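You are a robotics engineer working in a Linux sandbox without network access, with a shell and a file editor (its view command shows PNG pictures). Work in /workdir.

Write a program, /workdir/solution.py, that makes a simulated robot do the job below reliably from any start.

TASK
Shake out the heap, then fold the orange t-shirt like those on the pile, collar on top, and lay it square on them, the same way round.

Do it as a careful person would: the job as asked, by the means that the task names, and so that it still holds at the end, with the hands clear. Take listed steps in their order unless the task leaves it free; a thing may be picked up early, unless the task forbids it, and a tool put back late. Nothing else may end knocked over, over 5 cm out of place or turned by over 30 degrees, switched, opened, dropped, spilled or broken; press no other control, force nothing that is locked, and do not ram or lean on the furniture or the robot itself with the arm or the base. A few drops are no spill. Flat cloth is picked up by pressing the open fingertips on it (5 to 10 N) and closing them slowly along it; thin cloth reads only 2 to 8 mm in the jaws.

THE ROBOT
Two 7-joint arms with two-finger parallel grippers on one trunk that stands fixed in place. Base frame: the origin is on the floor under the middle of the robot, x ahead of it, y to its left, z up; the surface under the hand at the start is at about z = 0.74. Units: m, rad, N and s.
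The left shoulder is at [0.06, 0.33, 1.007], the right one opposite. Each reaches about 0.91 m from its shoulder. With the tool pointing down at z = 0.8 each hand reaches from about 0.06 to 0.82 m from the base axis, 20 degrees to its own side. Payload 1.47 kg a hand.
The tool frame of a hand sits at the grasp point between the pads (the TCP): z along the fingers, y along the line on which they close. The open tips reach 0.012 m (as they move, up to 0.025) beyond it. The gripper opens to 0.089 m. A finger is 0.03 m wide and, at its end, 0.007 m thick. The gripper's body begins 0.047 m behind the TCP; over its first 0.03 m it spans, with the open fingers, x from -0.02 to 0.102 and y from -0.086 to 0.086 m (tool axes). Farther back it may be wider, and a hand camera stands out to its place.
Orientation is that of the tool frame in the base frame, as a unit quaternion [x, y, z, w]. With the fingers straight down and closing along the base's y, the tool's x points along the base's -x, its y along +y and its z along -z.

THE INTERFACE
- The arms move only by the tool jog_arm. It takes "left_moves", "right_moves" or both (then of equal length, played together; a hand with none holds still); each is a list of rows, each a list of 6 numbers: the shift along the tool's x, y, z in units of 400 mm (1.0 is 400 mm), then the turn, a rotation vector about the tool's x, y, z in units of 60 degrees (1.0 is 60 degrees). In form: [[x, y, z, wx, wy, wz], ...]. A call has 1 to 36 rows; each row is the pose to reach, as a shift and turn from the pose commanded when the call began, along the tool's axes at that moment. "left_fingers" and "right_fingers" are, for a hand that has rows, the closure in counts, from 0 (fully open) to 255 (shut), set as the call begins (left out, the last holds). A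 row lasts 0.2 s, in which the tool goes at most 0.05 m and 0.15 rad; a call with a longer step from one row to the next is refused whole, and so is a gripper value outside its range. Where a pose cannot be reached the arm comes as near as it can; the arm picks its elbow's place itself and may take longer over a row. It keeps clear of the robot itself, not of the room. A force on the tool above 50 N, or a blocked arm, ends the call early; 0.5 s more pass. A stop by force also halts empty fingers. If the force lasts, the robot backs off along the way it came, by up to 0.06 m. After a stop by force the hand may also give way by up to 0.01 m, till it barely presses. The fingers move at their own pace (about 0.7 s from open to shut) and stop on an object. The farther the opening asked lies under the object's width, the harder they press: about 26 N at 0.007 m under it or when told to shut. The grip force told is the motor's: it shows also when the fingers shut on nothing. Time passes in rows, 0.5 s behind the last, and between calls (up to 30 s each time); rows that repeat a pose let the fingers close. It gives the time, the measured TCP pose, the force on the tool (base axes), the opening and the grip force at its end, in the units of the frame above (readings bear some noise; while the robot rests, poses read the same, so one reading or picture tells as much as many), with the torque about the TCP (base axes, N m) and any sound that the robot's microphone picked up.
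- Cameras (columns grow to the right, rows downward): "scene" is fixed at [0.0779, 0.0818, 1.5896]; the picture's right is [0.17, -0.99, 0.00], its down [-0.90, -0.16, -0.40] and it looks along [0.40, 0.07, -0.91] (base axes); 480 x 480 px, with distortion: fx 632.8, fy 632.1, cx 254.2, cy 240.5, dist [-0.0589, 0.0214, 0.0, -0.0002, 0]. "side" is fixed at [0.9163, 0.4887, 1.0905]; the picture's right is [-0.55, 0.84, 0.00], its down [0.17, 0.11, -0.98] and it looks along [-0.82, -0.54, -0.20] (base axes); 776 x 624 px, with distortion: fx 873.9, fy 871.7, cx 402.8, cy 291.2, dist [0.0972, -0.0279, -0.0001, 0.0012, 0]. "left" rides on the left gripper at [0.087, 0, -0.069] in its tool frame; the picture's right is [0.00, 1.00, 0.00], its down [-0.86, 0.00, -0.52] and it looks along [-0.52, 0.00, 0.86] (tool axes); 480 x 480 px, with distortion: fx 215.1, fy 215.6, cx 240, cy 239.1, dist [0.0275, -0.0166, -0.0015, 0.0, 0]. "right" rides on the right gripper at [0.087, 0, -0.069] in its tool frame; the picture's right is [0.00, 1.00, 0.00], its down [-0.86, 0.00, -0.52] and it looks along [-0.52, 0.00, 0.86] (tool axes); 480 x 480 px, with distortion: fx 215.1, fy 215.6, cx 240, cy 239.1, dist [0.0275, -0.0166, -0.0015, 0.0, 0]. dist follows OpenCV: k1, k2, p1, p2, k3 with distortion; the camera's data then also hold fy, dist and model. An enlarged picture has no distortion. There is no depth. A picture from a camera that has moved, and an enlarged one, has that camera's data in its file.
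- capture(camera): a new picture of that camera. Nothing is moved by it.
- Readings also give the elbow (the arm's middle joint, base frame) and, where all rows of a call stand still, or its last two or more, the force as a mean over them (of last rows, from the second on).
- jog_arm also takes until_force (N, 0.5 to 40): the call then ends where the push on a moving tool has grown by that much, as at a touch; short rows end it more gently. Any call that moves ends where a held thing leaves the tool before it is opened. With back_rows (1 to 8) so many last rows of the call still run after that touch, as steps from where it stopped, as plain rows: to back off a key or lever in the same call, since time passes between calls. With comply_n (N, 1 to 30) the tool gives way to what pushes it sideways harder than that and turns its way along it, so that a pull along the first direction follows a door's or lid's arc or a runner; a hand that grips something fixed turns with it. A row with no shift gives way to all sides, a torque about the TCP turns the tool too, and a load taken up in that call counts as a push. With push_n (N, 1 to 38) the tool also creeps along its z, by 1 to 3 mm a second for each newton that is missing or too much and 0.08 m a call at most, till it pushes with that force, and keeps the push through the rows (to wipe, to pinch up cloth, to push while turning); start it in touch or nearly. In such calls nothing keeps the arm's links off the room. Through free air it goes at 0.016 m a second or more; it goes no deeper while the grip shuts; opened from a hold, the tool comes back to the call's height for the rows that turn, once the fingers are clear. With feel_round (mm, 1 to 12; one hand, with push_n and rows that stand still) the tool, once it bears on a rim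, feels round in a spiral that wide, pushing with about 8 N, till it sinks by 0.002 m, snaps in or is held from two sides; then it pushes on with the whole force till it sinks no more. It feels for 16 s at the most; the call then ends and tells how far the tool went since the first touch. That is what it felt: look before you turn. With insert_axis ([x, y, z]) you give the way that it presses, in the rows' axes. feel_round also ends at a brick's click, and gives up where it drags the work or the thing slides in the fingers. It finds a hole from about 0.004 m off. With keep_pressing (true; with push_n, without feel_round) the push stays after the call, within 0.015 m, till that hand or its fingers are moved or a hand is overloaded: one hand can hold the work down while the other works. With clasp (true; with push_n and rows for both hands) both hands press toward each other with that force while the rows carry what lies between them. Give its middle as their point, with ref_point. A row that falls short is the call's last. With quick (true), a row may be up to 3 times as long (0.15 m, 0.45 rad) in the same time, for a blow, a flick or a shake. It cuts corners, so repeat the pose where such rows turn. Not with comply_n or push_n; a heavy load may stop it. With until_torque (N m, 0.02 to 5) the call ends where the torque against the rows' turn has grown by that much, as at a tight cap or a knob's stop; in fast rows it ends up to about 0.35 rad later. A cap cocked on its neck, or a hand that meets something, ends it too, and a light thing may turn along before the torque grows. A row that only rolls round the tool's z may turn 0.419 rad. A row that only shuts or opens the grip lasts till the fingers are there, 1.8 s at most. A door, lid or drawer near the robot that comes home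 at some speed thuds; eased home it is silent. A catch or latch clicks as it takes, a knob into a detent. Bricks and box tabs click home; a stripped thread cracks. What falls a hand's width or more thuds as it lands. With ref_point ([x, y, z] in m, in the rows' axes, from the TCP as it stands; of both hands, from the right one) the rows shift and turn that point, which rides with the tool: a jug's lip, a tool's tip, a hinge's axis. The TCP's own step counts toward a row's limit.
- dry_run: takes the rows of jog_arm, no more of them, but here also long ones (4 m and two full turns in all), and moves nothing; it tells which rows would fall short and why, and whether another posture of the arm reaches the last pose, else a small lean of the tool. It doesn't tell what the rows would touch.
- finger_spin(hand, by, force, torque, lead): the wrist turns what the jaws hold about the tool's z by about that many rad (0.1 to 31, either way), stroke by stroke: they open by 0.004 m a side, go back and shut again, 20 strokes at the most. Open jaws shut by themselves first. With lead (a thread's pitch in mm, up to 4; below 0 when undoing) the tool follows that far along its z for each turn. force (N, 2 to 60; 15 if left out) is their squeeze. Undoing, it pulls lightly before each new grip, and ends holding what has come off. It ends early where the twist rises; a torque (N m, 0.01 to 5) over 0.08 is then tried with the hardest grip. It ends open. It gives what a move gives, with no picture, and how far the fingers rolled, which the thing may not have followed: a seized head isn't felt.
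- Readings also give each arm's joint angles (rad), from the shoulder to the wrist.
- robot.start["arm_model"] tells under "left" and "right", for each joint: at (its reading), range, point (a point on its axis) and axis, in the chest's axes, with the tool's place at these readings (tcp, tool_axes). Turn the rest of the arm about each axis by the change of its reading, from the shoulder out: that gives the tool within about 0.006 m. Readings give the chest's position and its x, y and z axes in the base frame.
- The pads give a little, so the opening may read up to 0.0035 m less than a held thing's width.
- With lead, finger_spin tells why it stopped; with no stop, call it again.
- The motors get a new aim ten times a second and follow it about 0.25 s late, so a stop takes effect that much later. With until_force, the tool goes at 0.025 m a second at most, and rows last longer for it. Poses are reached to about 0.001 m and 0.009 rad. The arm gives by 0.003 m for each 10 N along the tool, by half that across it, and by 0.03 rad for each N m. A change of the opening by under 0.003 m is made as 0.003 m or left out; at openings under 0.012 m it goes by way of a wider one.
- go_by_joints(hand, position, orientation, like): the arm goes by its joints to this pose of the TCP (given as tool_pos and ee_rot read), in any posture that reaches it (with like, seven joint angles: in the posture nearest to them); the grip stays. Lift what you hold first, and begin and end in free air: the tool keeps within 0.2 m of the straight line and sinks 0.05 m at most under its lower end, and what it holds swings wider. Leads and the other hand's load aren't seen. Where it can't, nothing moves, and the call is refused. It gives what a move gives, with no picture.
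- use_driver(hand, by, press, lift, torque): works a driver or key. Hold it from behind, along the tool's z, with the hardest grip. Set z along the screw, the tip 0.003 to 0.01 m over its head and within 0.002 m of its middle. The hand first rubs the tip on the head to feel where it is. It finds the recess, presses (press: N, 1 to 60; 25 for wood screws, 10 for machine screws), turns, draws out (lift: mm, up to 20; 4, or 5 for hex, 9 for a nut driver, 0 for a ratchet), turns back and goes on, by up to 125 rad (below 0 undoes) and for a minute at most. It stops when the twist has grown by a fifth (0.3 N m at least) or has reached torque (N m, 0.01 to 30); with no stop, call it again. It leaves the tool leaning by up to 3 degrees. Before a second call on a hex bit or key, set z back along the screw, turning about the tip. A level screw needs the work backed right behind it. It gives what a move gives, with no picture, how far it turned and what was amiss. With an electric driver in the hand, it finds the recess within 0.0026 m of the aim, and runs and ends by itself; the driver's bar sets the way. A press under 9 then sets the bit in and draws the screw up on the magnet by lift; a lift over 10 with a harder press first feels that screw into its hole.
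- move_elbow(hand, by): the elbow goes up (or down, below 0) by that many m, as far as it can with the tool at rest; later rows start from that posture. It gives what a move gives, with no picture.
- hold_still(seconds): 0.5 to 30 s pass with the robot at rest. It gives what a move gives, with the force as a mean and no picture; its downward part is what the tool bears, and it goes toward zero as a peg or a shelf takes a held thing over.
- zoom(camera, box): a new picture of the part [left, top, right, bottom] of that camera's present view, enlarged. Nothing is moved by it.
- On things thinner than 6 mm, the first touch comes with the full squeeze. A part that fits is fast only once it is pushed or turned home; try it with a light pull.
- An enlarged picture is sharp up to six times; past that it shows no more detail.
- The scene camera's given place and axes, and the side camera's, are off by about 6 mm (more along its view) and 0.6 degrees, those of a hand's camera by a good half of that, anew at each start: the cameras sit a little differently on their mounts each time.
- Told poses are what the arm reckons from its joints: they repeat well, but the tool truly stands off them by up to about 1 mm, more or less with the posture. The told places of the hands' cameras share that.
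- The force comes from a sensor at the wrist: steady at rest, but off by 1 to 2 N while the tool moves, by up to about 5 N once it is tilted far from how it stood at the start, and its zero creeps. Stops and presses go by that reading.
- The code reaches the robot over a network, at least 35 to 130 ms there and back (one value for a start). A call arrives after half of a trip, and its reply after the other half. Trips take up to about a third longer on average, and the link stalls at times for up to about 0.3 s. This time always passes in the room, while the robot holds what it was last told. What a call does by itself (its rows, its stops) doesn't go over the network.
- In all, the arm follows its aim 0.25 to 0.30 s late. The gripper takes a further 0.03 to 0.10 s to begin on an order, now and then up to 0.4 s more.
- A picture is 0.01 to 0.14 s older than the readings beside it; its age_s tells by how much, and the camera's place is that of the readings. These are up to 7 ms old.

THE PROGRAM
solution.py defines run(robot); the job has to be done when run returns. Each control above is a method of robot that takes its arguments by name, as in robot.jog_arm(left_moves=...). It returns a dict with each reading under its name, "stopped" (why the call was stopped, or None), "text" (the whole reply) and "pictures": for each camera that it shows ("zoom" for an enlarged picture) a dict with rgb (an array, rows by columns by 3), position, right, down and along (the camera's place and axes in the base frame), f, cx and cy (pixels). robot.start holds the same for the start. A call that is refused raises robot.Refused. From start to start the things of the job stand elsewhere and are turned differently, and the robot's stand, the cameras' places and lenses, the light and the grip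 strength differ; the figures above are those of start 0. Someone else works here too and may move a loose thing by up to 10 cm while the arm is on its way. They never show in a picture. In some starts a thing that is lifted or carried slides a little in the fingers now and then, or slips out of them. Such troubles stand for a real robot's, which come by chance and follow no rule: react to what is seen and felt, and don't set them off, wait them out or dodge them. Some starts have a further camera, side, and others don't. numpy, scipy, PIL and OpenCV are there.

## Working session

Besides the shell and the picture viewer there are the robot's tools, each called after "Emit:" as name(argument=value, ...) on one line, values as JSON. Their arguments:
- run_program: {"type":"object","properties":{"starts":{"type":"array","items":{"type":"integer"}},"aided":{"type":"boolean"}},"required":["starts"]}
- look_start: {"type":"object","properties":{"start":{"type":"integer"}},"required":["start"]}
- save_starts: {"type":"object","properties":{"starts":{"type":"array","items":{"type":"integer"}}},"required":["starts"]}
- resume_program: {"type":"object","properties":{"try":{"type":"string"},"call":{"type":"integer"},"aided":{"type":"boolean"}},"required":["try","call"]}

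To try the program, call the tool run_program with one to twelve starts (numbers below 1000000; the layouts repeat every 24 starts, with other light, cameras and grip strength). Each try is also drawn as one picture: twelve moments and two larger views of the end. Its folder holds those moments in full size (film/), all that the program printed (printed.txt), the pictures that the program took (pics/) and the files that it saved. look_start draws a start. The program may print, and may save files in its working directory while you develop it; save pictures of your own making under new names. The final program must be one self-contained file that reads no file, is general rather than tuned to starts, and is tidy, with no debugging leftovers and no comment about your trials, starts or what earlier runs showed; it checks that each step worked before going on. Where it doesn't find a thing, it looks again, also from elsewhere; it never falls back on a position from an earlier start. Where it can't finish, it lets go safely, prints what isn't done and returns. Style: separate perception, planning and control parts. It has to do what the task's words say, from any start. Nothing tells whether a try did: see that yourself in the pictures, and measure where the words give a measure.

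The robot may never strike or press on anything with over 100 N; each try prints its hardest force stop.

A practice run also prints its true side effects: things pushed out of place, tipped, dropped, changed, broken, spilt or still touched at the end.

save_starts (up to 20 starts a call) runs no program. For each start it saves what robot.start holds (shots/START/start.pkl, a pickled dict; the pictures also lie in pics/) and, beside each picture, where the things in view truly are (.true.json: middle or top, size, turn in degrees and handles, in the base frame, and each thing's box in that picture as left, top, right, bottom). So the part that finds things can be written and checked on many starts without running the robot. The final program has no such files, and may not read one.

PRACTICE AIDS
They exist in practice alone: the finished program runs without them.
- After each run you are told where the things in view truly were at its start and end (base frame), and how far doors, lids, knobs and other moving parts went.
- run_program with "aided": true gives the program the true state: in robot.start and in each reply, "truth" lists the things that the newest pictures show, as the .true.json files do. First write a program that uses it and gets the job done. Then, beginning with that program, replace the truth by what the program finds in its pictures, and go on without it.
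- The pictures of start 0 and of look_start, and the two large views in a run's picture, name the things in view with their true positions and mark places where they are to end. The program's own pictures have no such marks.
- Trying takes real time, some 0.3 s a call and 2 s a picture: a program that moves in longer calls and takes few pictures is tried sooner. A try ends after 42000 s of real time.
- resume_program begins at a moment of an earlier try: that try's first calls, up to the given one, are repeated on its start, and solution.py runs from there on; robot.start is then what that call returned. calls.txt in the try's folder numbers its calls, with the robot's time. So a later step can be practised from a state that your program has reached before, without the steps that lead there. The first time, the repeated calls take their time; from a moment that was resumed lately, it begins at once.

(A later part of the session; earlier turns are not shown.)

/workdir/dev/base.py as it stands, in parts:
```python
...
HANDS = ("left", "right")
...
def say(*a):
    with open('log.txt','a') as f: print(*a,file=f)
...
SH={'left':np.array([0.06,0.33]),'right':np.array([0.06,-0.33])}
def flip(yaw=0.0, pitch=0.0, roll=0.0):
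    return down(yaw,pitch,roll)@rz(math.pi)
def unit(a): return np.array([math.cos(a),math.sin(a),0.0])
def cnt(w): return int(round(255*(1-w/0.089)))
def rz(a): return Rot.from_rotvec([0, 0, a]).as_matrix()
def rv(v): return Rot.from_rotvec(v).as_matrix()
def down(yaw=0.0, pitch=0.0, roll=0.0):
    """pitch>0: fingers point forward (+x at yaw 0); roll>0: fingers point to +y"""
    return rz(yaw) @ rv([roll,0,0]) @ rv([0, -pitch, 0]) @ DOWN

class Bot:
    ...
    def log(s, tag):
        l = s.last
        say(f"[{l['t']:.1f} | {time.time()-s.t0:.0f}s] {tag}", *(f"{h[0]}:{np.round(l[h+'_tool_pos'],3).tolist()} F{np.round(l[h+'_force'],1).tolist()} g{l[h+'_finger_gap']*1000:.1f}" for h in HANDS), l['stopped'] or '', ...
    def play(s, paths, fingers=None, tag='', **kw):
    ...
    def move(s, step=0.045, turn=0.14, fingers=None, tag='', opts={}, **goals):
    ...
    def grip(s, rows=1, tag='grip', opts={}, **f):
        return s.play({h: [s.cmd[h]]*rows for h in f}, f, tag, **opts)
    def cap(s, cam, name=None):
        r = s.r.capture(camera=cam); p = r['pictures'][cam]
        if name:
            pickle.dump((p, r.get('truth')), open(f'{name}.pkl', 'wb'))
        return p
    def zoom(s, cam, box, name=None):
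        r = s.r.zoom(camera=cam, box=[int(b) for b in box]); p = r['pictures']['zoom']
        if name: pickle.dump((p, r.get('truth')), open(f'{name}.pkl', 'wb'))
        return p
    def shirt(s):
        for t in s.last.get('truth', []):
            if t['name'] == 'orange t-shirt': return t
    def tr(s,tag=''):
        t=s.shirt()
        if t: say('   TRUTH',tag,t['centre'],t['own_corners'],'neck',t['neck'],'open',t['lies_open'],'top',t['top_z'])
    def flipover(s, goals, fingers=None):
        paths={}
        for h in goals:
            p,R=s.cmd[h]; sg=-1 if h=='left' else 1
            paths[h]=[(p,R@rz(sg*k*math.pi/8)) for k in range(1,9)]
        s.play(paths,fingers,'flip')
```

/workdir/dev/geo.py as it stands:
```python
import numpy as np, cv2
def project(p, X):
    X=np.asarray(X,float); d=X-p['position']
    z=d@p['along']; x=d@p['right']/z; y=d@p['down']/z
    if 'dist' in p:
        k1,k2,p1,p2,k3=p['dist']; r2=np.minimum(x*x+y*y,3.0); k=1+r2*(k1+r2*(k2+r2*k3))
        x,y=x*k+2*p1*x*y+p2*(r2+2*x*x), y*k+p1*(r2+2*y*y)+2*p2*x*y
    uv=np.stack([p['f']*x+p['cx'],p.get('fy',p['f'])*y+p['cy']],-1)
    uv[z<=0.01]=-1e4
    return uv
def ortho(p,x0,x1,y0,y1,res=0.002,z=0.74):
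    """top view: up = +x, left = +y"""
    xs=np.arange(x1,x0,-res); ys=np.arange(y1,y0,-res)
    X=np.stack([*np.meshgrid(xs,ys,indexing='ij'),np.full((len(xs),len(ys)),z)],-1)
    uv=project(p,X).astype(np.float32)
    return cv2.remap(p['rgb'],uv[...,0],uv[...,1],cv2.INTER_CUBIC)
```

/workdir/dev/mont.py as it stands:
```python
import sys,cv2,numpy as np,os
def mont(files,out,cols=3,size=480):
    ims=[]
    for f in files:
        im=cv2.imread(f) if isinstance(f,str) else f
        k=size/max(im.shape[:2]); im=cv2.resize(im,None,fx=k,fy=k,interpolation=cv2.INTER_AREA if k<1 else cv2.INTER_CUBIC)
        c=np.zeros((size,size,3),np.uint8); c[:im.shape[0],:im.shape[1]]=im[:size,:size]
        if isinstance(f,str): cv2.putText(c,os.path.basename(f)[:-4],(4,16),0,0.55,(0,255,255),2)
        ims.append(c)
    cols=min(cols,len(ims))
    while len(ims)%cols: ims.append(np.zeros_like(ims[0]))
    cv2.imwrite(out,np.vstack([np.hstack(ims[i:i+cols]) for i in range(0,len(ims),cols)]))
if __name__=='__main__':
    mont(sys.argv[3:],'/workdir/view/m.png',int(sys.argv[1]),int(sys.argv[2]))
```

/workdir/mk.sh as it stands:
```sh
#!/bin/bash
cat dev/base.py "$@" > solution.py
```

Emit:
run_program(starts=[0,4,7,16,9,14,13,8], aided=true)

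```text
start 0: the program ran to its end; ended at 33 s after 27 calls; force stops 0; side effects: none; picture: runs/005_start0/film.png
truly, at the start (base frame, m): orange t-shirt middle [0.394, 0.091, 0.772], its own corners (two of the hem, then the upper outer ends) [[0.414, 0.014, 0.741], [0.392, 0.084, 0.741], [0.482, 0.158, 0.741], [0.329, 0.023, 0.741]], the middle of its top edge [0.401, 0.178, 0.745], 21% lying open; folded orange t-shirt middle [0.497, -0.347, 0.783], turned -79.0 degrees; folded orange t-shirt middle [0.495, -0.351, 0.762], turned -80.0 degrees
truly, at the end (base frame, m): orange t-shirt middle [0.394, 0.06, 0.748], its own corners (two of the hem, then the upper outer ends) [[0.581, -0.09, 0.742], [0.569, 0.199, 0.742], [0.322, 0.28, 0.733], [0.338, -0.162, 0.755]], the middle of its top edge [0.377, 0.063, 0.742], 66% lying open

start 4: the program ran to its end; ended at 35 s after 30 calls; force stops 0; side effects: none; picture: runs/005_start4/film.png
truly, at the start (base frame, m): orange t-shirt middle [0.378, -0.086, 0.772], its own corners (two of the hem, then the upper outer ends) [[0.394, -0.164, 0.741], [0.376, -0.094, 0.741], [0.469, -0.023, 0.741], [0.31, -0.152, 0.741]], the middle of its top edge [0.388, 0.0, 0.745], 20% lying open; folded orange t-shirt middle [0.415, -0.535, 0.783], turned -74.0 degrees
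truly, at the end (base frame, m): orange t-shirt middle [0.349, -0.106, 0.748], its own corners (two of the hem, then the upper outer ends) [[0.539, -0.245, 0.742], [0.52, 0.059, 0.752], [0.272, 0.118, 0.741], [0.301, -0.339, 0.753]], the middle of its top edge [0.338, -0.116, 0.742], 67% lying open; folded orange t-shirt middle [0.415, -0.535, 0.783], turned -74.0 degrees

start 7: the program ran to its end; ended at 30 s after 27 calls; force stops 0; side effects: none; picture: runs/005_start7/film.png
truly, at the start (base frame, m): orange t-shirt middle [0.434, -0.052, 0.772], its own corners (two of the hem, then the upper outer ends) [[0.406, -0.126, 0.741], [0.428, -0.056, 0.741], [0.544, -0.047, 0.741], [0.341, -0.07, 0.741]], the middle of its top edge [0.488, 0.016, 0.745], 20% lying open; folded orange t-shirt middle [0.435, -0.423, 0.783], turned -100.0 degrees; folded orange t-shirt middle [0.432, -0.425, 0.762], turned -101.0 degrees; pile board middle [0.429, -0.424, 0.746], turned -100.0 degrees
truly, at the end (base frame, m): orange t-shirt middle [0.354, -0.093, 0.748], its own corners (two of the hem, then the upper outer ends) [[0.545, -0.242, 0.742], [0.531, 0.053, 0.747], [0.279, 0.128, 0.737], [0.307, -0.309, 0.749]], the middle of its top edge [0.357, -0.094, 0.743], 65% lying open; folded orange t-shirt middle [0.431, -0.424, 0.783], turned -97.0 degrees

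start 16: the program ran to its end; ended at 36 s after 27 calls; force stops 0; side effects: none; picture: runs/005_start16/film.png
truly, at the start (base frame, m): orange t-shirt middle [0.475, 0.053, 0.772], its own corners (two of the hem, then the upper outer ends) [[0.483, -0.026, 0.741], [0.471, 0.046, 0.741], [0.571, 0.106, 0.741], [0.4, -0.006, 0.741]], the middle of its top edge [0.494, 0.137, 0.745], 21% lying open; folded orange t-shirt middle [0.497, -0.404, 0.783], turned -75.0 degrees; folded orange t-shirt middle [0.496, -0.408, 0.762], turned -76.0 degrees; pile board middle [0.493, -0.408, 0.746], turned -76.0 degrees
truly, at the end (base frame, m): orange t-shirt middle [0.387, -0.027, 0.747], its own corners (two of the hem, then the upper outer ends) [[0.548, -0.162, 0.742], [0.557, 0.107, 0.742], [0.298, 0.19, 0.726], [0.334, -0.252, 0.758]], the middle of its top edge [0.386, -0.034, 0.742], 67% lying open; folded orange t-shirt middle [0.497, -0.404, 0.783], turned -75.0 degrees

start 9: the program ran to its end; ended at 28 s after 29 calls; force stops 0; side effects: none; picture: runs/005_start9/film.png
truly, at the start (base frame, m): orange t-shirt middle [0.424, 0.049, 0.772], its own corners (two of the hem, then the upper outer ends) [[0.441, -0.028, 0.741], [0.422, 0.042, 0.741], [0.514, 0.113, 0.741], [0.357, -0.016, 0.741]], the middle of its top edge [0.434, 0.136, 0.745], 21% lying open; folded orange t-shirt middle [0.494, -0.485, 0.783], turned -93.0 degrees
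truly, at the end (base frame, m): orange t-shirt middle [0.4, -0.075, 0.748], its own corners (two of the hem, then the upper outer ends) [[0.598, -0.204, 0.742], [0.564, 0.102, 0.746], [0.336, 0.14, 0.751], [0.342, -0.272, 0.761]], the middle of its top edge [0.407, -0.074, 0.742], 65% lying open

start 14: the program ran to its end; ended at 26 s after 27 calls; force stops 0; side effects: none; picture: runs/005_start14/film.png
truly, at the start (base frame, m): orange t-shirt middle [0.463, -0.087, 0.772], its own corners (two of the hem, then the upper outer ends) [[0.448, -0.165, 0.741], [0.458, -0.093, 0.741], [0.57, -0.062, 0.741], [0.375, -0.122, 0.741]], the middle of its top edge [0.504, -0.011, 0.745], 21% lying open; folded orange t-shirt middle [0.509, -0.467, 0.783], turned -107.0 degrees; folded orange t-shirt middle [0.505, -0.469, 0.762], turned -108.0 degrees; pile board middle [0.503, -0.468, 0.746], turned -108.0 degrees
truly, at the end (base frame, m): orange t-shirt middle [0.438, -0.11, 0.749], its own corners (two of the hem, then the upper outer ends) [[0.637, -0.247, 0.742], [0.609, 0.052, 0.749], [0.383, 0.097, 0.746], [0.393, -0.311, 0.756]], the middle of its top edge [0.369, -0.099, 0.742], 63% lying open; folded orange t-shirt middle [0.509, -0.467, 0.783], turned -107.0 degrees

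start 13: the program ran to its end; ended at 31 s after 28 calls; force stops 0; side effects: none; picture: runs/005_start13/film.png
truly, at the start (base frame, m): orange t-shirt middle [0.509, -0.079, 0.772], its own corners (two of the hem, then the upper outer ends) [[0.543, -0.151, 0.741], [0.508, -0.086, 0.741], [0.582, 0.004, 0.741], [0.458, -0.158, 0.741]], the middle of its top edge [0.499, 0.007, 0.745], 20% lying open; folded orange t-shirt middle [0.551, -0.483, 0.783], turned -114.0 degrees; folded orange t-shirt middle [0.547, -0.485, 0.762], turned -115.0 degrees; pile board middle [0.544, -0.483, 0.746], turned -114.0 degrees
truly, at the end (base frame, m): orange t-shirt middle [0.432, -0.094, 0.747], its own corners (two of the hem, then the upper outer ends) [[0.632, -0.216, 0.742], [0.592, 0.082, 0.76], [0.359, 0.127, 0.738], [0.374, -0.323, 0.749]], the middle of its top edge [0.436, -0.104, 0.742], 68% lying open

start 8: the program ran to its end; ended at 31 s after 30 calls; force stops 0; side effects: none; picture: runs/005_start8/film.png
truly, at the start (base frame, m): orange t-shirt middle [0.517, -0.058, 0.772], its own corners (two of the hem, then the upper outer ends) [[0.515, -0.138, 0.741], [0.513, -0.065, 0.741], [0.619, -0.017, 0.741], [0.436, -0.107, 0.741]], the middle of its top edge [0.546, 0.024, 0.745], 21% lying open
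truly, at the end (base frame, m): orange t-shirt middle [0.429, -0.082, 0.748], its own corners (two of the hem, then the upper outer ends) [[0.618, -0.228, 0.75], [0.603, 0.072, 0.747], [0.351, 0.128, 0.731], [0.377, -0.302, 0.746]], the middle of its top edge [0.429, -0.095, 0.742], 66% lying open; folded orange t-shirt middle [0.535, -0.471, 0.783], turned -72.0 degrees
```

```bash
cd /workdir; cat runs/005_start0/log.txt | cut -c1-260; for s in 4 7 16 9 14 13 8; do echo == $s; grep -E "grip|spread" runs/005_start$s/log.txt | cut -c1-150; tail -2 runs/005_start$s/log.txt | head -1 | cut -c1-20; done; ls runs/005_start0/pics/*.png; cd runs/005_start0/pics; python3 /workdir/dev/mont.py 5 380 $(ls *.png | grep -v 000_ | head -15)
```

```text
[2.5 | 7s] flip l:[0.42, 0.333, 1.023] F[0.1, 0.0, -0.1] g40.0 r:[0.463, -0.024, 1.055] F[-0.1, 0.4, -0.1] g40.3 
[5.1 | 22s] over l:[0.479, 0.161, 0.78] F[0.0, 0.1, 0.2] g40.0 r:[0.314, 0.024, 0.78] F[0.0, 0.1, -0.3] g40.3 
[6.7 | 58s] touch l:[0.479, 0.161, 0.767] F[0.4, 0.0, 1.7] g40.0 r:[0.314, 0.024, 0.78] F[0.1, 0.0, -0.3] g40.3 stopped in row 1 (left hand): the force on the tool changed by as much as was asked; the commanded pose now lies on the row's line, as far along as 
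[8.2 | 101s] touch l:[0.479, 0.161, 0.768] F[0.4, 0.0, 1.1] g40.0 r:[0.314, 0.024, 0.768] F[-0.3, 0.0, 2.0] g40.3 stopped in row 1 (right hand): the force on the tool changed by as much as was asked; the commanded pose now lies on the row's line, as far along 
[11.4 | 216s] grip l:[0.48, 0.161, 0.768] F[-2.1, -0.2, 8.0] g3.2 r:[0.315, 0.026, 0.768] F[-0.3, 0.6, 6.9] g4.0 
[15.3 | 351s] up l:[0.558, 0.25, 1.247] F[-0.8, -1.4, -0.1] g2.9 r:[0.562, -0.15, 1.245] F[0.0, 1.2, 0.1] g3.6 
   TRUTH  [0.581, 0.033, 1.137] [[0.618, -0.107, 0.952], [0.542, 0.151, 0.956], [0.574, 0.258, 1.215], [0.589, -0.15, 1.234]] neck [0.552, 0.035, 1.117] open 0.17 top 1.245
[16.8 | 403s] spread l:[0.559, 0.267, 1.247] F[-0.3, -5.3, -0.1] g2.9 r:[0.561, -0.166, 1.245] F[-0.3, 5.1, -0.3] g3.6 
   TRUTH  [0.58, 0.037, 1.148] [[0.61, -0.1, 0.966], [0.584, 0.188, 0.967], [0.574, 0.273, 1.215], [0.588, -0.166, 1.234]] neck [0.549, 0.039, 1.143] open 0.16 top 1.245
[23.0 | 576s] shake l:[0.618, 0.268, 1.307] F[-0.7, -5.2, 0.1] g2.9 r:[0.617, -0.166, 1.302] F[-1.1, 5.5, -0.1] g3.6  right hand out of reach, approached as far as the arm can: row 5 (row 5: the arm is stretched; short by 0.005 m and 0.0 rad)
   TRUTH  [0.641, 0.038, 1.207] [[0.683, -0.099, 1.025], [0.657, 0.189, 1.027], [0.634, 0.274, 1.275], [0.644, -0.167, 1.292]] neck [0.612, 0.04, 1.2] open 0.2 top 1.305
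[28.0 | 718s] lay l:[0.322, 0.273, 0.775] F[0.9, -6.5, 0.3] g3.2 r:[0.32, -0.17, 0.777] F[-0.1, 6.8, 0.6] g3.6 
   TRUTH  [0.396, 0.046, 0.75] [[0.593, -0.085, 0.742], [0.563, 0.202, 0.747], [0.324, 0.282, 0.743], [0.341, -0.17, 0.758]] neck [0.376, 0.047, 0.742] open 0.63 top 0.779
[29.8 | 753s] grip l:[0.322, 0.273, 0.775] F[0.1, 0.0, -0.1] g40.0 r:[0.32, -0.17, 0.777] F[-0.1, -0.2, 0.2] g39.6 
[32.7 | 780s] away l:[0.411, 0.152, 1.2] F[-0.9, -0.8, 0.0] g40.0 r:[0.36, -0.252, 1.2] F[0.0, 0.5, 0.1] g39.6 
   TRUTH  [0.394, 0.06, 0.748] [[0.581, -0.09, 0.742], [0.569, 0.199, 0.742], [0.322, 0.28, 0.733], [0.338, -0.162, 0.755]] neck [0.377, 0.063, 0.742] open 0.66 top 0.772
== 4
[9.5 | 159s] grip l:[0.467, -0.02, 0.768] F[-1.6, 0.5, 7.0] g24.4 r:[0.296, -0.149, 0.769] F[-0.4, 0.9, 6.3] g26.3 
[10.9 | 209s] grip l:[0.467, -0.021, 0.768] F[-0.9, -0.9, 7.3] g12.3 r:[0.297, -0.148, 0.769] F[-0.3, 1.4, 7.3] g13.2 
[16.5 | 418s] grip l:[0.468, -0.02, 0.767] F[0.7, -0.3, 6.2] g3.9 r:[0.296, -0.149, 0.769] F[-0.5, 0.0, 7.2] g4.8 
[21.0 | 560s] spread l:[0.52, 0.109, 1.246] F[-0.1, -1.0, -0.1] g3.6 r:[0.52, -0.332, 1.248] F[0.1, 0.7, -0.5] g3.9 
[21.8 | 579s] spread l:[0.519, 0.128, 1.245] F[0.2, -3.5, -0.1] g3.9 r:[0.519, -0.35, 1.248] F[-0.2, 3.3, -0.2] g4.5 
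[31.6 | 804s] grip l:[0.278, 0.131, 0.772] F[0.4, -0.2, -0.2] g40.0 r:[0.279, -0.351, 0.773] F[-0.1, -0.3, 0.1] g40.3 
[34.4 | 822s] away l
== 7
[10.6 | 171s] grip l:[0.544, -0.043, 0.769] F[-0.3, -0.3, 1.4] g3.2 r:[0.33, -0.059, 0.769] F[0.6, -0.1, 2.6] g3.2 
[16.1 | 359s] spread l:[0.519, 0.118, 1.249] F[0.3, -5.1, -0.2] g2.9 r:[0.521, -0.317, 1.249] F[-0.5, 5.1, -1.3] g3.2 
[26.7 | 670s] grip l:[0.281, 0.118, 0.776] F[-0.1, -0.1, 0.1] g40.0 r:[0.279, -0.319, 0.776] F[0.2, 0.1, -0.3] g40.4 
[29.5 | 701s] away l
== 16
[15.5 | 394s] grip l:[0.57, 0.109, 0.768] F[-0.8, 0.1, 8.0] g4.9 r:[0.387, 0.0, 0.768] F[0.3, 1.0, 7.9] g7.3 
[20.6 | 574s] spread l:[0.548, 0.163, 1.246] F[0.4, -7.9, 0.5] g4.9 r:[0.552, -0.265, 1.246] F[-0.4, 6.9, -0.9] g6.6 
[32.5 | 829s] grip l:[0.311, 0.178, 0.774] F[-0.1, -0.1, 0.3] g40.3 r:[0.312, -0.275, 0.775] F[0.2, -0.3, -0.5] g39.9 
[35.3 | 845s] away l
== 9
[9.5 | 179s] grip l:[0.511, 0.115, 0.767] F[-2.0, -0.4, 7.0] g39.7 r:[0.343, -0.012, 0.768] F[-0.3, 0.8, 6.7] g39.1 
[10.9 | 232s] grip l:[0.512, 0.114, 0.768] F[-1.3, -1.3, 6.3] g18.0 r:[0.343, -0.011, 0.769] F[0.0, 1.7, 6.5] g20.3 
[12.7 | 312s] grip l:[0.512, 0.114, 0.768] F[-0.6, -0.7, 6.4] g5.2 r:[0.343, -0.013, 0.769] F[0.3, -0.5, 7.5] g4.3 
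[17.3 | 478s] spread l:[0.558, 0.152, 1.248] F[1.2, -13.2, -0.1] g6.4 r:[0.56, -0.269, 1.248] F[-1.7, 12.7, -1.0] g4.9 
[25.5 | 712s] grip l:[0.329, 0.156, 0.784] F[-0.2, -0.2, 0.0] g40.0 r:[0.326, -0.276, 0.779] F[-0.1, 0.2, -0.1] g40.3 
[28.3 | 731s] away l
== 14
[10.9 | 210s] grip l:[0.569, -0.058, 0.769] F[-0.7, 0.0, 4.5] g4.8 r:[0.364, -0.113, 0.769] F[0.1, 0.7, 7.4] g5.2 
[15.6 | 397s] spread l:[0.608, 0.1, 1.25] F[1.3, -14.4, 0.5] g5.6 r:[0.61, -0.318, 1.249] F[-1.1, 14.0, -0.8] g5.2 
[23.3 | 651s] grip l:[0.376, 0.119, 0.78] F[0.1, 0.0, 0.2] g39.6 r:[0.372, -0.333, 0.777] F[0.0, 0.2, -0.1] g39.6 
[26.1 | 685s] away l
== 13
[14.1 | 346s] grip l:[0.579, 0.007, 0.768] F[-1.4, 0.0, 6.6] g3.1 r:[0.444, -0.159, 0.767] F[-0.9, -1.3, 8.8] g3.1 
[18.5 | 478s] spread l:[0.6, 0.119, 1.246] F[-1.3, -1.3, -0.2] g3.1 r:[0.602, -0.321, 1.245] F[0.1, 0.7, -0.6] g3.1 
[19.3 | 496s] spread l:[0.6, 0.138, 1.245] F[-1.1, -4.2, -0.3] g3.1 r:[0.603, -0.339, 1.245] F[-0.1, 2.8, -0.6] g3.1 
[27.3 | 698s] grip l:[0.36, 0.141, 0.776] F[0.0, 0.0, 0.3] g40.6 r:[0.361, -0.34, 0.776] F[-0.1, 0.1, -0.2] g40.6 
[30.3 | 716s] away l
== 8
[10.3 | 192s] grip l:[0.617, -0.013, 0.768] F[-1.7, 0.6, 7.3] g19.2 r:[0.422, -0.101, 0.769] F[-0.7, -0.4, 6.8] g20.0 
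[11.6 | 236s] grip l:[0.617, -0.014, 0.768] F[-1.2, -0.8, 6.6] g9.6 r:[0.423, -0.101, 0.769] F[0.4, -0.2, 6.9] g6.0 
[13.1 | 296s] grip l:[0.617, -0.015, 0.768] F[-1.2, -0.6, 6.9] g3.2 r:[0.423, -0.101, 0.769] F[-1.3, -0.4, 8.3] g2.8 
[18.3 | 563s] spread l:[0.597, 0.12, 1.246] F[0.1, -0.8, -0.1] g3.2 r:[0.599, -0.319, 1.247] F[0.3, 0.3, 0.0] g2.8 
[19.2 | 587s] spread l:[0.597, 0.139, 1.245] F[0.3, -3.3, -0.5] g3.2 r:[0.599, -0.337, 1.247] F[-0.1, 3.3, -0.1] g2.8 
[27.6 | 766s] grip l:[0.36, 0.143, 0.776] F[0.0, 0.0, -0.1] g40.4 r:[0.36, -0.343, 0.776] F[0.3, -0.5, 0.3] g39.6 
[30.4 | 787s] away l
runs/005_start0/pics/000_left.png
runs/005_start0/pics/000_right.png
runs/005_start0/pics/000_scene.png
runs/005_start0/pics/000_side.png
runs/005_start0/pics/006_left.png
runs/005_start0/pics/007_right.png
runs/005_start0/pics/010_left.png
runs/005_start0/pics/011_right.png
runs/005_start0/pics/013_left.png
runs/005_start0/pics/014_right.png
runs/005_start0/pics/015_side.png
runs/005_start0/pics/016_scene.png
runs/005_start0/pics/020_left.png
runs/005_start0/pics/021_right.png
runs/005_start0/pics/022_side.png
runs/005_start0/pics/023_scene.png
runs/005_start0/pics/028_left.png
runs/005_start0/pics/029_right.png
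runs/005_start0/pics/030_zoom.png
runs/005_start0/pics/031_scene.png
```

View /workdir/view/m.png

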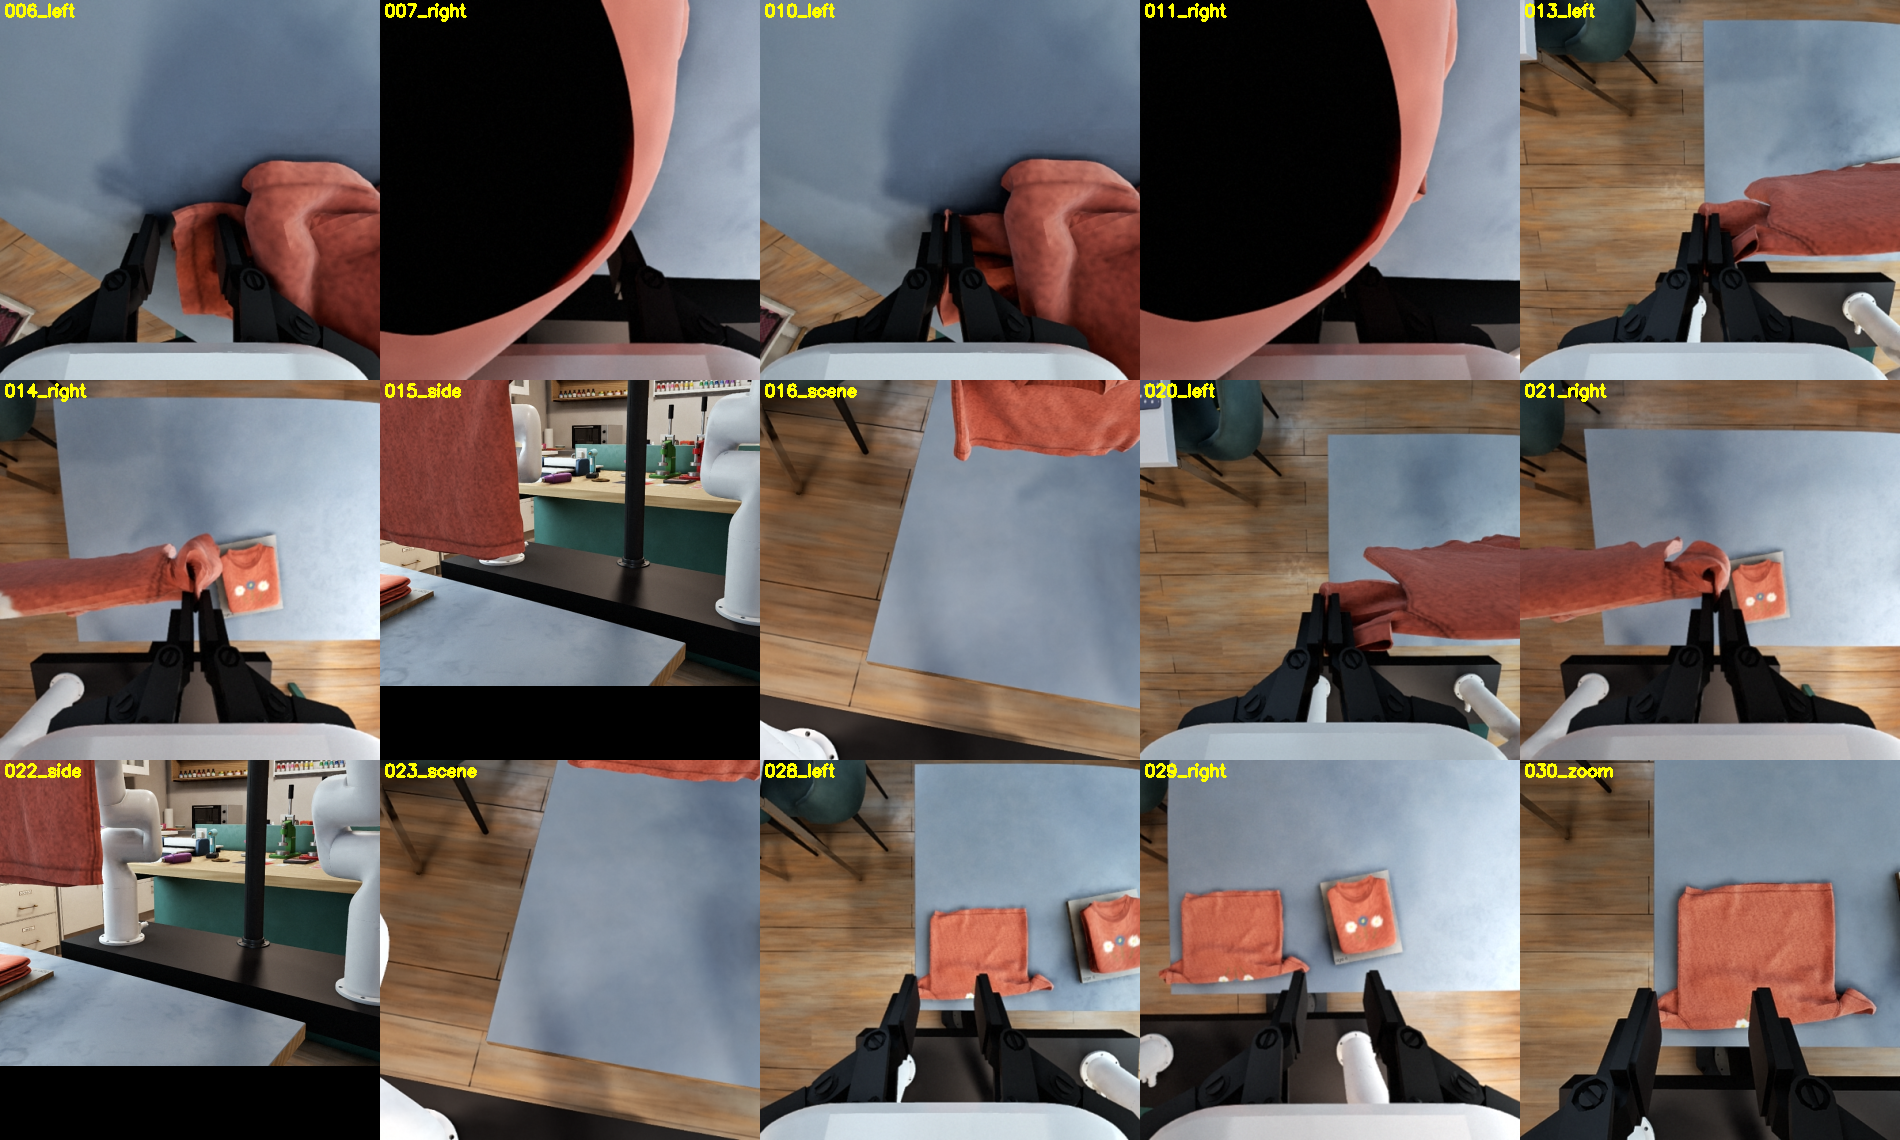

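```bash
cd /workdir; cat > dev/ov.py <<'E'
import pickle,sys,numpy as np,cv2
sys.path.insert(0,'/workdir/dev')
from geo import *; from mont import mont
def ov(f,half=0.32,res=0.001,c=None,mark=True):
    p,t=pickle.load(open(f,'rb'))
    h=[x for x in (t or []) if x['name']=='orange t-shirt']
    if c is None: c=h[0]['centre']
    im=ortho(p,c[0]-half,c[0]+half,c[1]-half,c[1]+half,res,0.745)[...,::-1].copy()
    if h and mark:
        for n,q in zip(('h0','h1','s2','s3','n'),h[0]['own_corners']+[h[0]['neck']]):
            q=(int((c[1]+half-q[1])/res),int((c[0]+half-q[0])/res)); cv2.circle(im,q,3,(0,255,0),-1); cv2.putText(im,n,q,0,.6,(0,255,0),1)
    cv2.putText(im,f.split('/')[-2][4:]+' '+f.split('/')[-1][:-4],(4,18),0,.6,(0,255,255),2)
    return im
if __name__=='__main__':
    mont([ov(f) for f in sys.argv[3:]],'/workdir/view/m.png',int(sys.argv[1]),int(sys.argv[2]))
E
python3 dev/ov.py 3 560 runs/005_start{0,4}/flat_z.pkl runs/005_start{7,14,13,9}/flat_r.pkl
```

```text
(no output)
```

View /workdir/view/m.png

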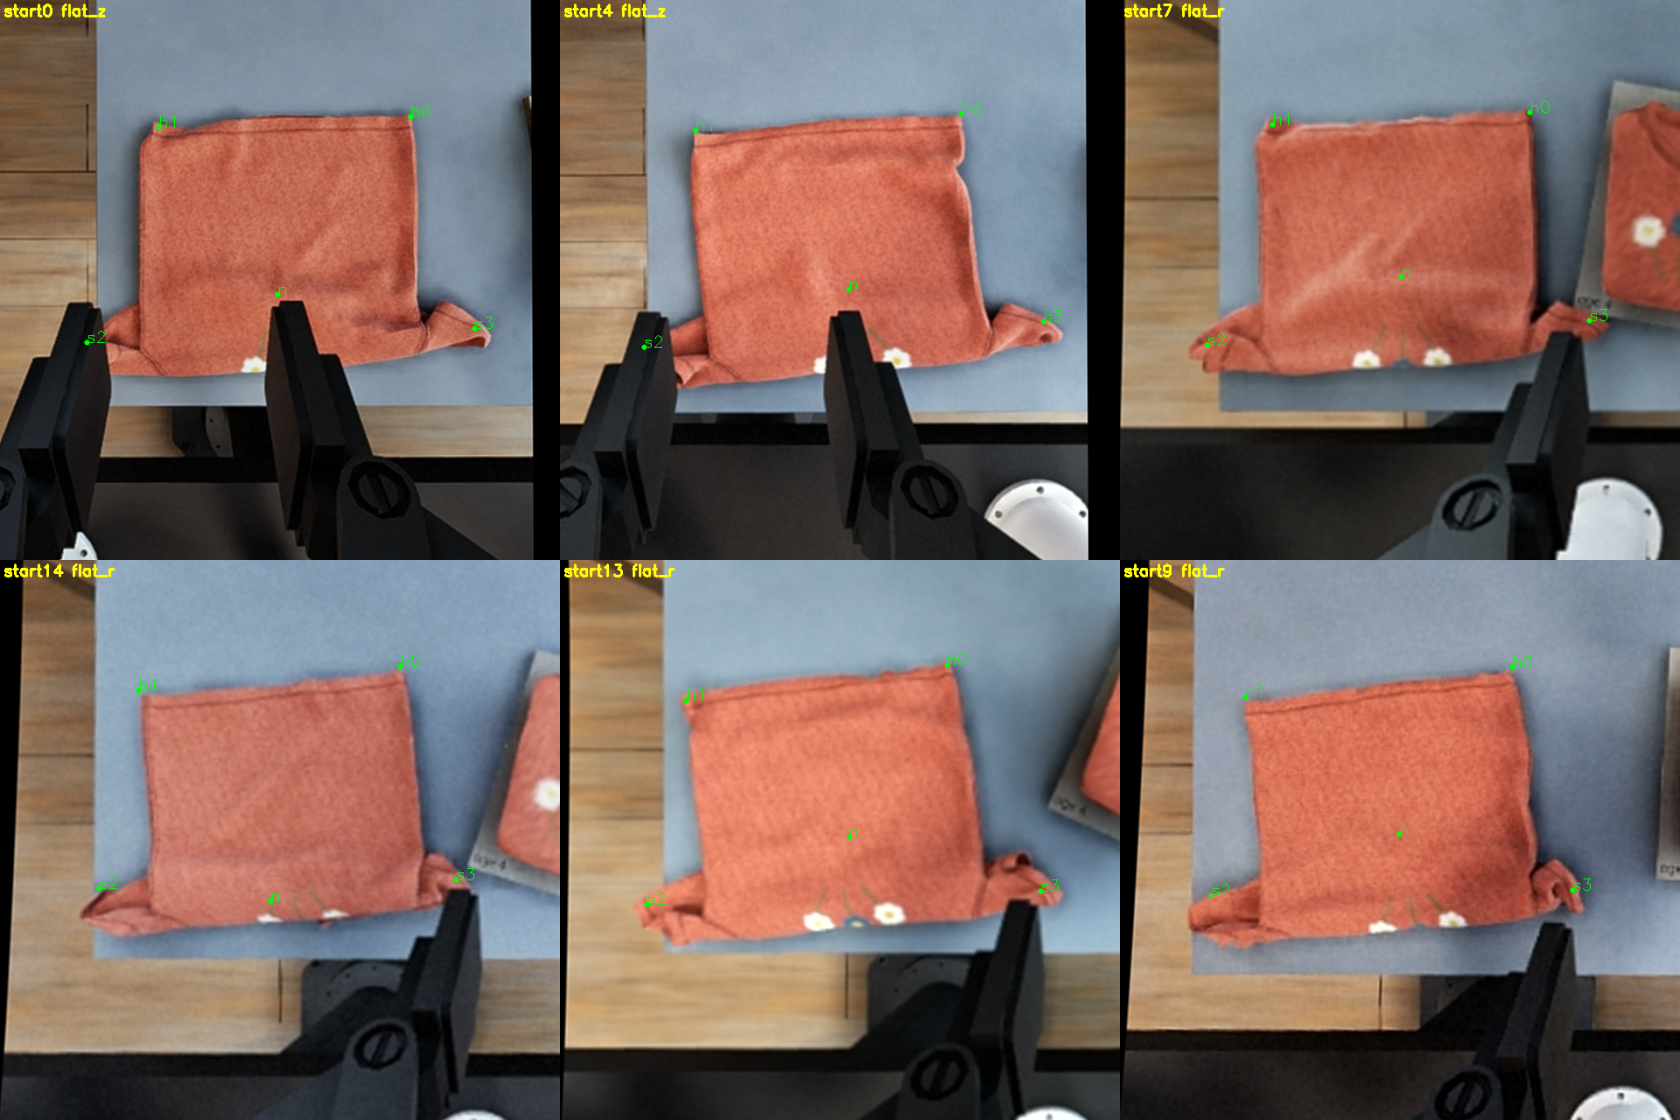

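```bash
cd /workdir
cat >> dev/base.py <<'E'
def at(g,z): return np.array([g[0],g[1],z])
def wrist_dist(h,p,R):
    z=R[:,2]; d=np.array(p)-0.247*z-np.array([*SH[h],1.007]); a=d@z
    return math.hypot(a,np.linalg.norm(d-a*z)-0.076)
def lean(h,p,yaw,lo=0.0,lim=0.635):
    """flipped pose with yaw, least pitch that reaches"""
    best=None
    for k in range(0,50,2):
        R=flip(yaw,max(lo,math.radians(k))); d=wrist_dist(h,p,R)
        if d<lim: return R
        if best is None or d<best[0]: best=(d,R)
    return best[1]
def ext(w): return float(np.interp(w,[0,.03,.04,.06,.089],[.025,.0248,.024,.021,.012]))
def pinch(b,goals,w,above=0.05,zs=0.742,tag='pinch'):
    """goals: hand -> (xy of fingertip, R)"""
    def tcp(g,R,z):
        p=at(g,z)-R[:,2]*ext(w); p[2]+=0.012*abs(R[2,0]); return p
    b.move(fingers={h:cnt(w) for h in goals},tag=tag+' down',**{h:[(tcp(g,R,zs+above),R),(tcp(g,R,zs+0.012),R),(tcp(g,R,zs-0.001),R)] for h,(g,R) in goals.items()})
    for i in range(2):
        fix={h:(b.last[h+'_force'][2]-6)*0.0003 for h in goals if not 3.5<b.last[h+'_force'][2]<11}
        if not fix: break
        b.move(tag=tag+' fix',**{h:(b.cmd[h][0]+[0,0,d],None) for h,d in fix.items()})
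    b.grip(rows=2,tag=tag+' shut',**{h:255 for h in goals})
def look(b,near,yc,name,h='left'):
    o='right' if h=='left' else 'left'; sg=1 if h=='left' else -1
    b.move(tag='look',fingers={'left':0,'right':0},**{h:[(at(b.cmd[h][0],.9),None),([near+.0,yc+sg*.04,1.18],flip(0,.6))],o:[(at(b.cmd[o][0],.9),None),([0.3,yc-sg*.4,1.1],b.cmd[o][1])]}); b.tr(name)
    b.zoom(h,[90,0,390,300],name)
LAY={(394,91):(0,.26,.27),(378,-86):(4,.22,.11),(434,-52):(7,.22,.12),(475,53):(16,.25,.17),(424,49):(9,.26,.16),(463,-87):(14,.31,.11),(509,-79):(13,.3,.12),(517,-58):(8,.3,.12),
 (583,-126):(1,.45,.06),(481,-57):(2,.35,.12),(500,-76):(3,.3,.11),(634,90):(5,.4,.22),(545,-43):(6,.4,.12),(605,-88):(10,.35,.07),(598,12):(11,.4,.12),(547,-48):(12,.3,.06),(617,73):(15,.4,.21),(450,-111):(17,.3,.01),(406,-127):(18,.3,.02),(601,385):(19,.4,.51),(396,-129):(20,.25,.04),(475,-125):(21,.35,.01),(623,-131):(22,.4,.06),(379,-111):(23,.25,.06)}
E
cat > dev/e4.py <<'E'
def stretch(b,want,tag):
    for i in range(5):
        F=(b.last['right_force'][1]-b.last['left_force'][1])/2
        if F>want: break
        d=0.012 if F<0.5 else 0.005
        b.move(left=(b.cmd['left'][0]+[0,d,0],None),right=(b.cmd['right'][0]-[0,d,0],None),tag=tag)
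def shake(b,offs):
    b.play({h:[(b.cmd[h][0]+np.array(o),b.cmd[h][1]) for o in offs] for h in HANDS},quick=True,tag='shake'); b.tr()
def open_up(b,s,near,left,hv,lv):
    t=b.shirt()
    oc=np.array(t['own_corners']); ang=math.atan2(*(oc[2]-oc[3])[1::-1]); R=rz(ang)
    gl=oc[2]+R@[0.005,0.005,0]; gr=oc[3]+R@[-0.012,0.008,0]
    yl=ang+math.radians(16-90); yr=ang+math.radians(52-90)
    b.flipover(['left'],{'left':cnt(.04)})
    pinch(b,dict(left=(gl,lean('left',at(gl,.8),yl)),right=(gr,down(yr))),.04,above=.14)
    yc=left-0.17; xc=near+0.2
    b.move(left=[(at(gl,.85),None),([xc,yc+.2,1.15],flip(0,.4))],right=[(at(gr,.85),None),([xc,yc-.2,1.15],down(0,.3))],tag='up'); b.tr()
    b.move(**{h:[([near+.26,yc+sg*.205,1.06],f(0,.5)),([near+.06,yc+sg*.205,.84],f(0,.2)),([near+.02,yc+sg*.205,.80],f(0,.1))] for h,sg,f in (('left',1,flip),('right',-1,down))},tag='lay'); b.tr()
    b.grip(left=cnt(.04),right=cnt(.04))
    look(b,near,yc,'s1')
    b.flipover(['right'])
    oc=np.array(b.shirt()['own_corners'])[:2]; oc=oc[np.argsort(-oc[:,1])]
    e=(oc[0]-oc[1]); e[2]=0; e/=np.linalg.norm(e); a=math.atan2(e[1],e[0])-math.pi/2; n=unit(a)
    ya,ins,ine=[(45,.008,.008),(90,.018,.003),(70,.015,.004)][hv]; ya=math.radians(ya)
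    gl=oc[0]-e*ins-n*ine; gr=oc[1]+e*ins-n*ine
    pinch(b,dict(left=(gl,lean('left',at(gl,.8),a-ya)),right=(gr,lean('right',at(gr,.8),a+ya))),.04,above=.1)
    d=np.linalg.norm((gl-gr)[:2])/2; yc=left-.2
    def both(x,z,pitch,dd=0): return {h:([x,yc+sg*(d+dd),z],rv([0,-pitch,0])@flip(-sg*math.pi/2,.2)) for h,sg in (('left',1),('right',-1))}
    def seq(*ps): return {h:[p[h] for p in ps] for h in HANDS}
    b.move(tag='up2',**seq(both(near+.25,.9,.2),both(near+.2,1.25,.7))); b.tr()
    stretch(b,1.0,'stretch'); d=(b.cmd['left'][0][1]-b.cmd['right'][0][1])/2
    b.cap('side','hang'); b.cap('left')
    if lv==0: shake(b,[[0,0,.05],[0,0,-.03],[0,0,.05],[0,0,-.03],[0,0,0],[0,0,0]])
    if lv==1: shake(b,[[.05,0,0],[-.05,0,0],[.05,0,0],[-.05,0,0],[0,0,0],[0,0,0]])
    if lv==2:
        b.move(tag='back',**seq(both(near+.05,1.25,.7)))
        b.move(tag='fling',step=.14,turn=.4,opts=dict(quick=True),**seq(both(near+.32,1.25,.8),both(near+.32,1.15,.8),both(near+.2,.95,.6))); b.tr()
        b.move(tag='lay2',**seq(both(near+.08,.8,.5),both(near+.025,.775,.5))); b.tr()
    else:
        b.cap('side','hang2')
        b.move(tag='lay2',**seq(both(min(near+.42,.74),1.2,.9),both(near+.25,.95,.6),both(near+.08,.8,.5),both(near+.025,.775,.5))); b.tr()
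    b.grip(left=cnt(.04),right=cnt(.04))
    look(b,near,yc,'s2')
def run(robot):
    b = Bot(robot); c=b.shirt()['centre']
    s,near,left=LAY[(round(c[0]*1000),round(c[1]*1000))]
    hv,lv={0:(0,0),4:(1,1),7:(2,2),9:(1,0),14:(0,1),1:(0,0),22:(2,1),19:(1,2),18:(0,2)}[s]
    open_up(b,s,near,left,hv,lv)
E
./mk.sh dev/e4.py
```

```text
(no output)
```

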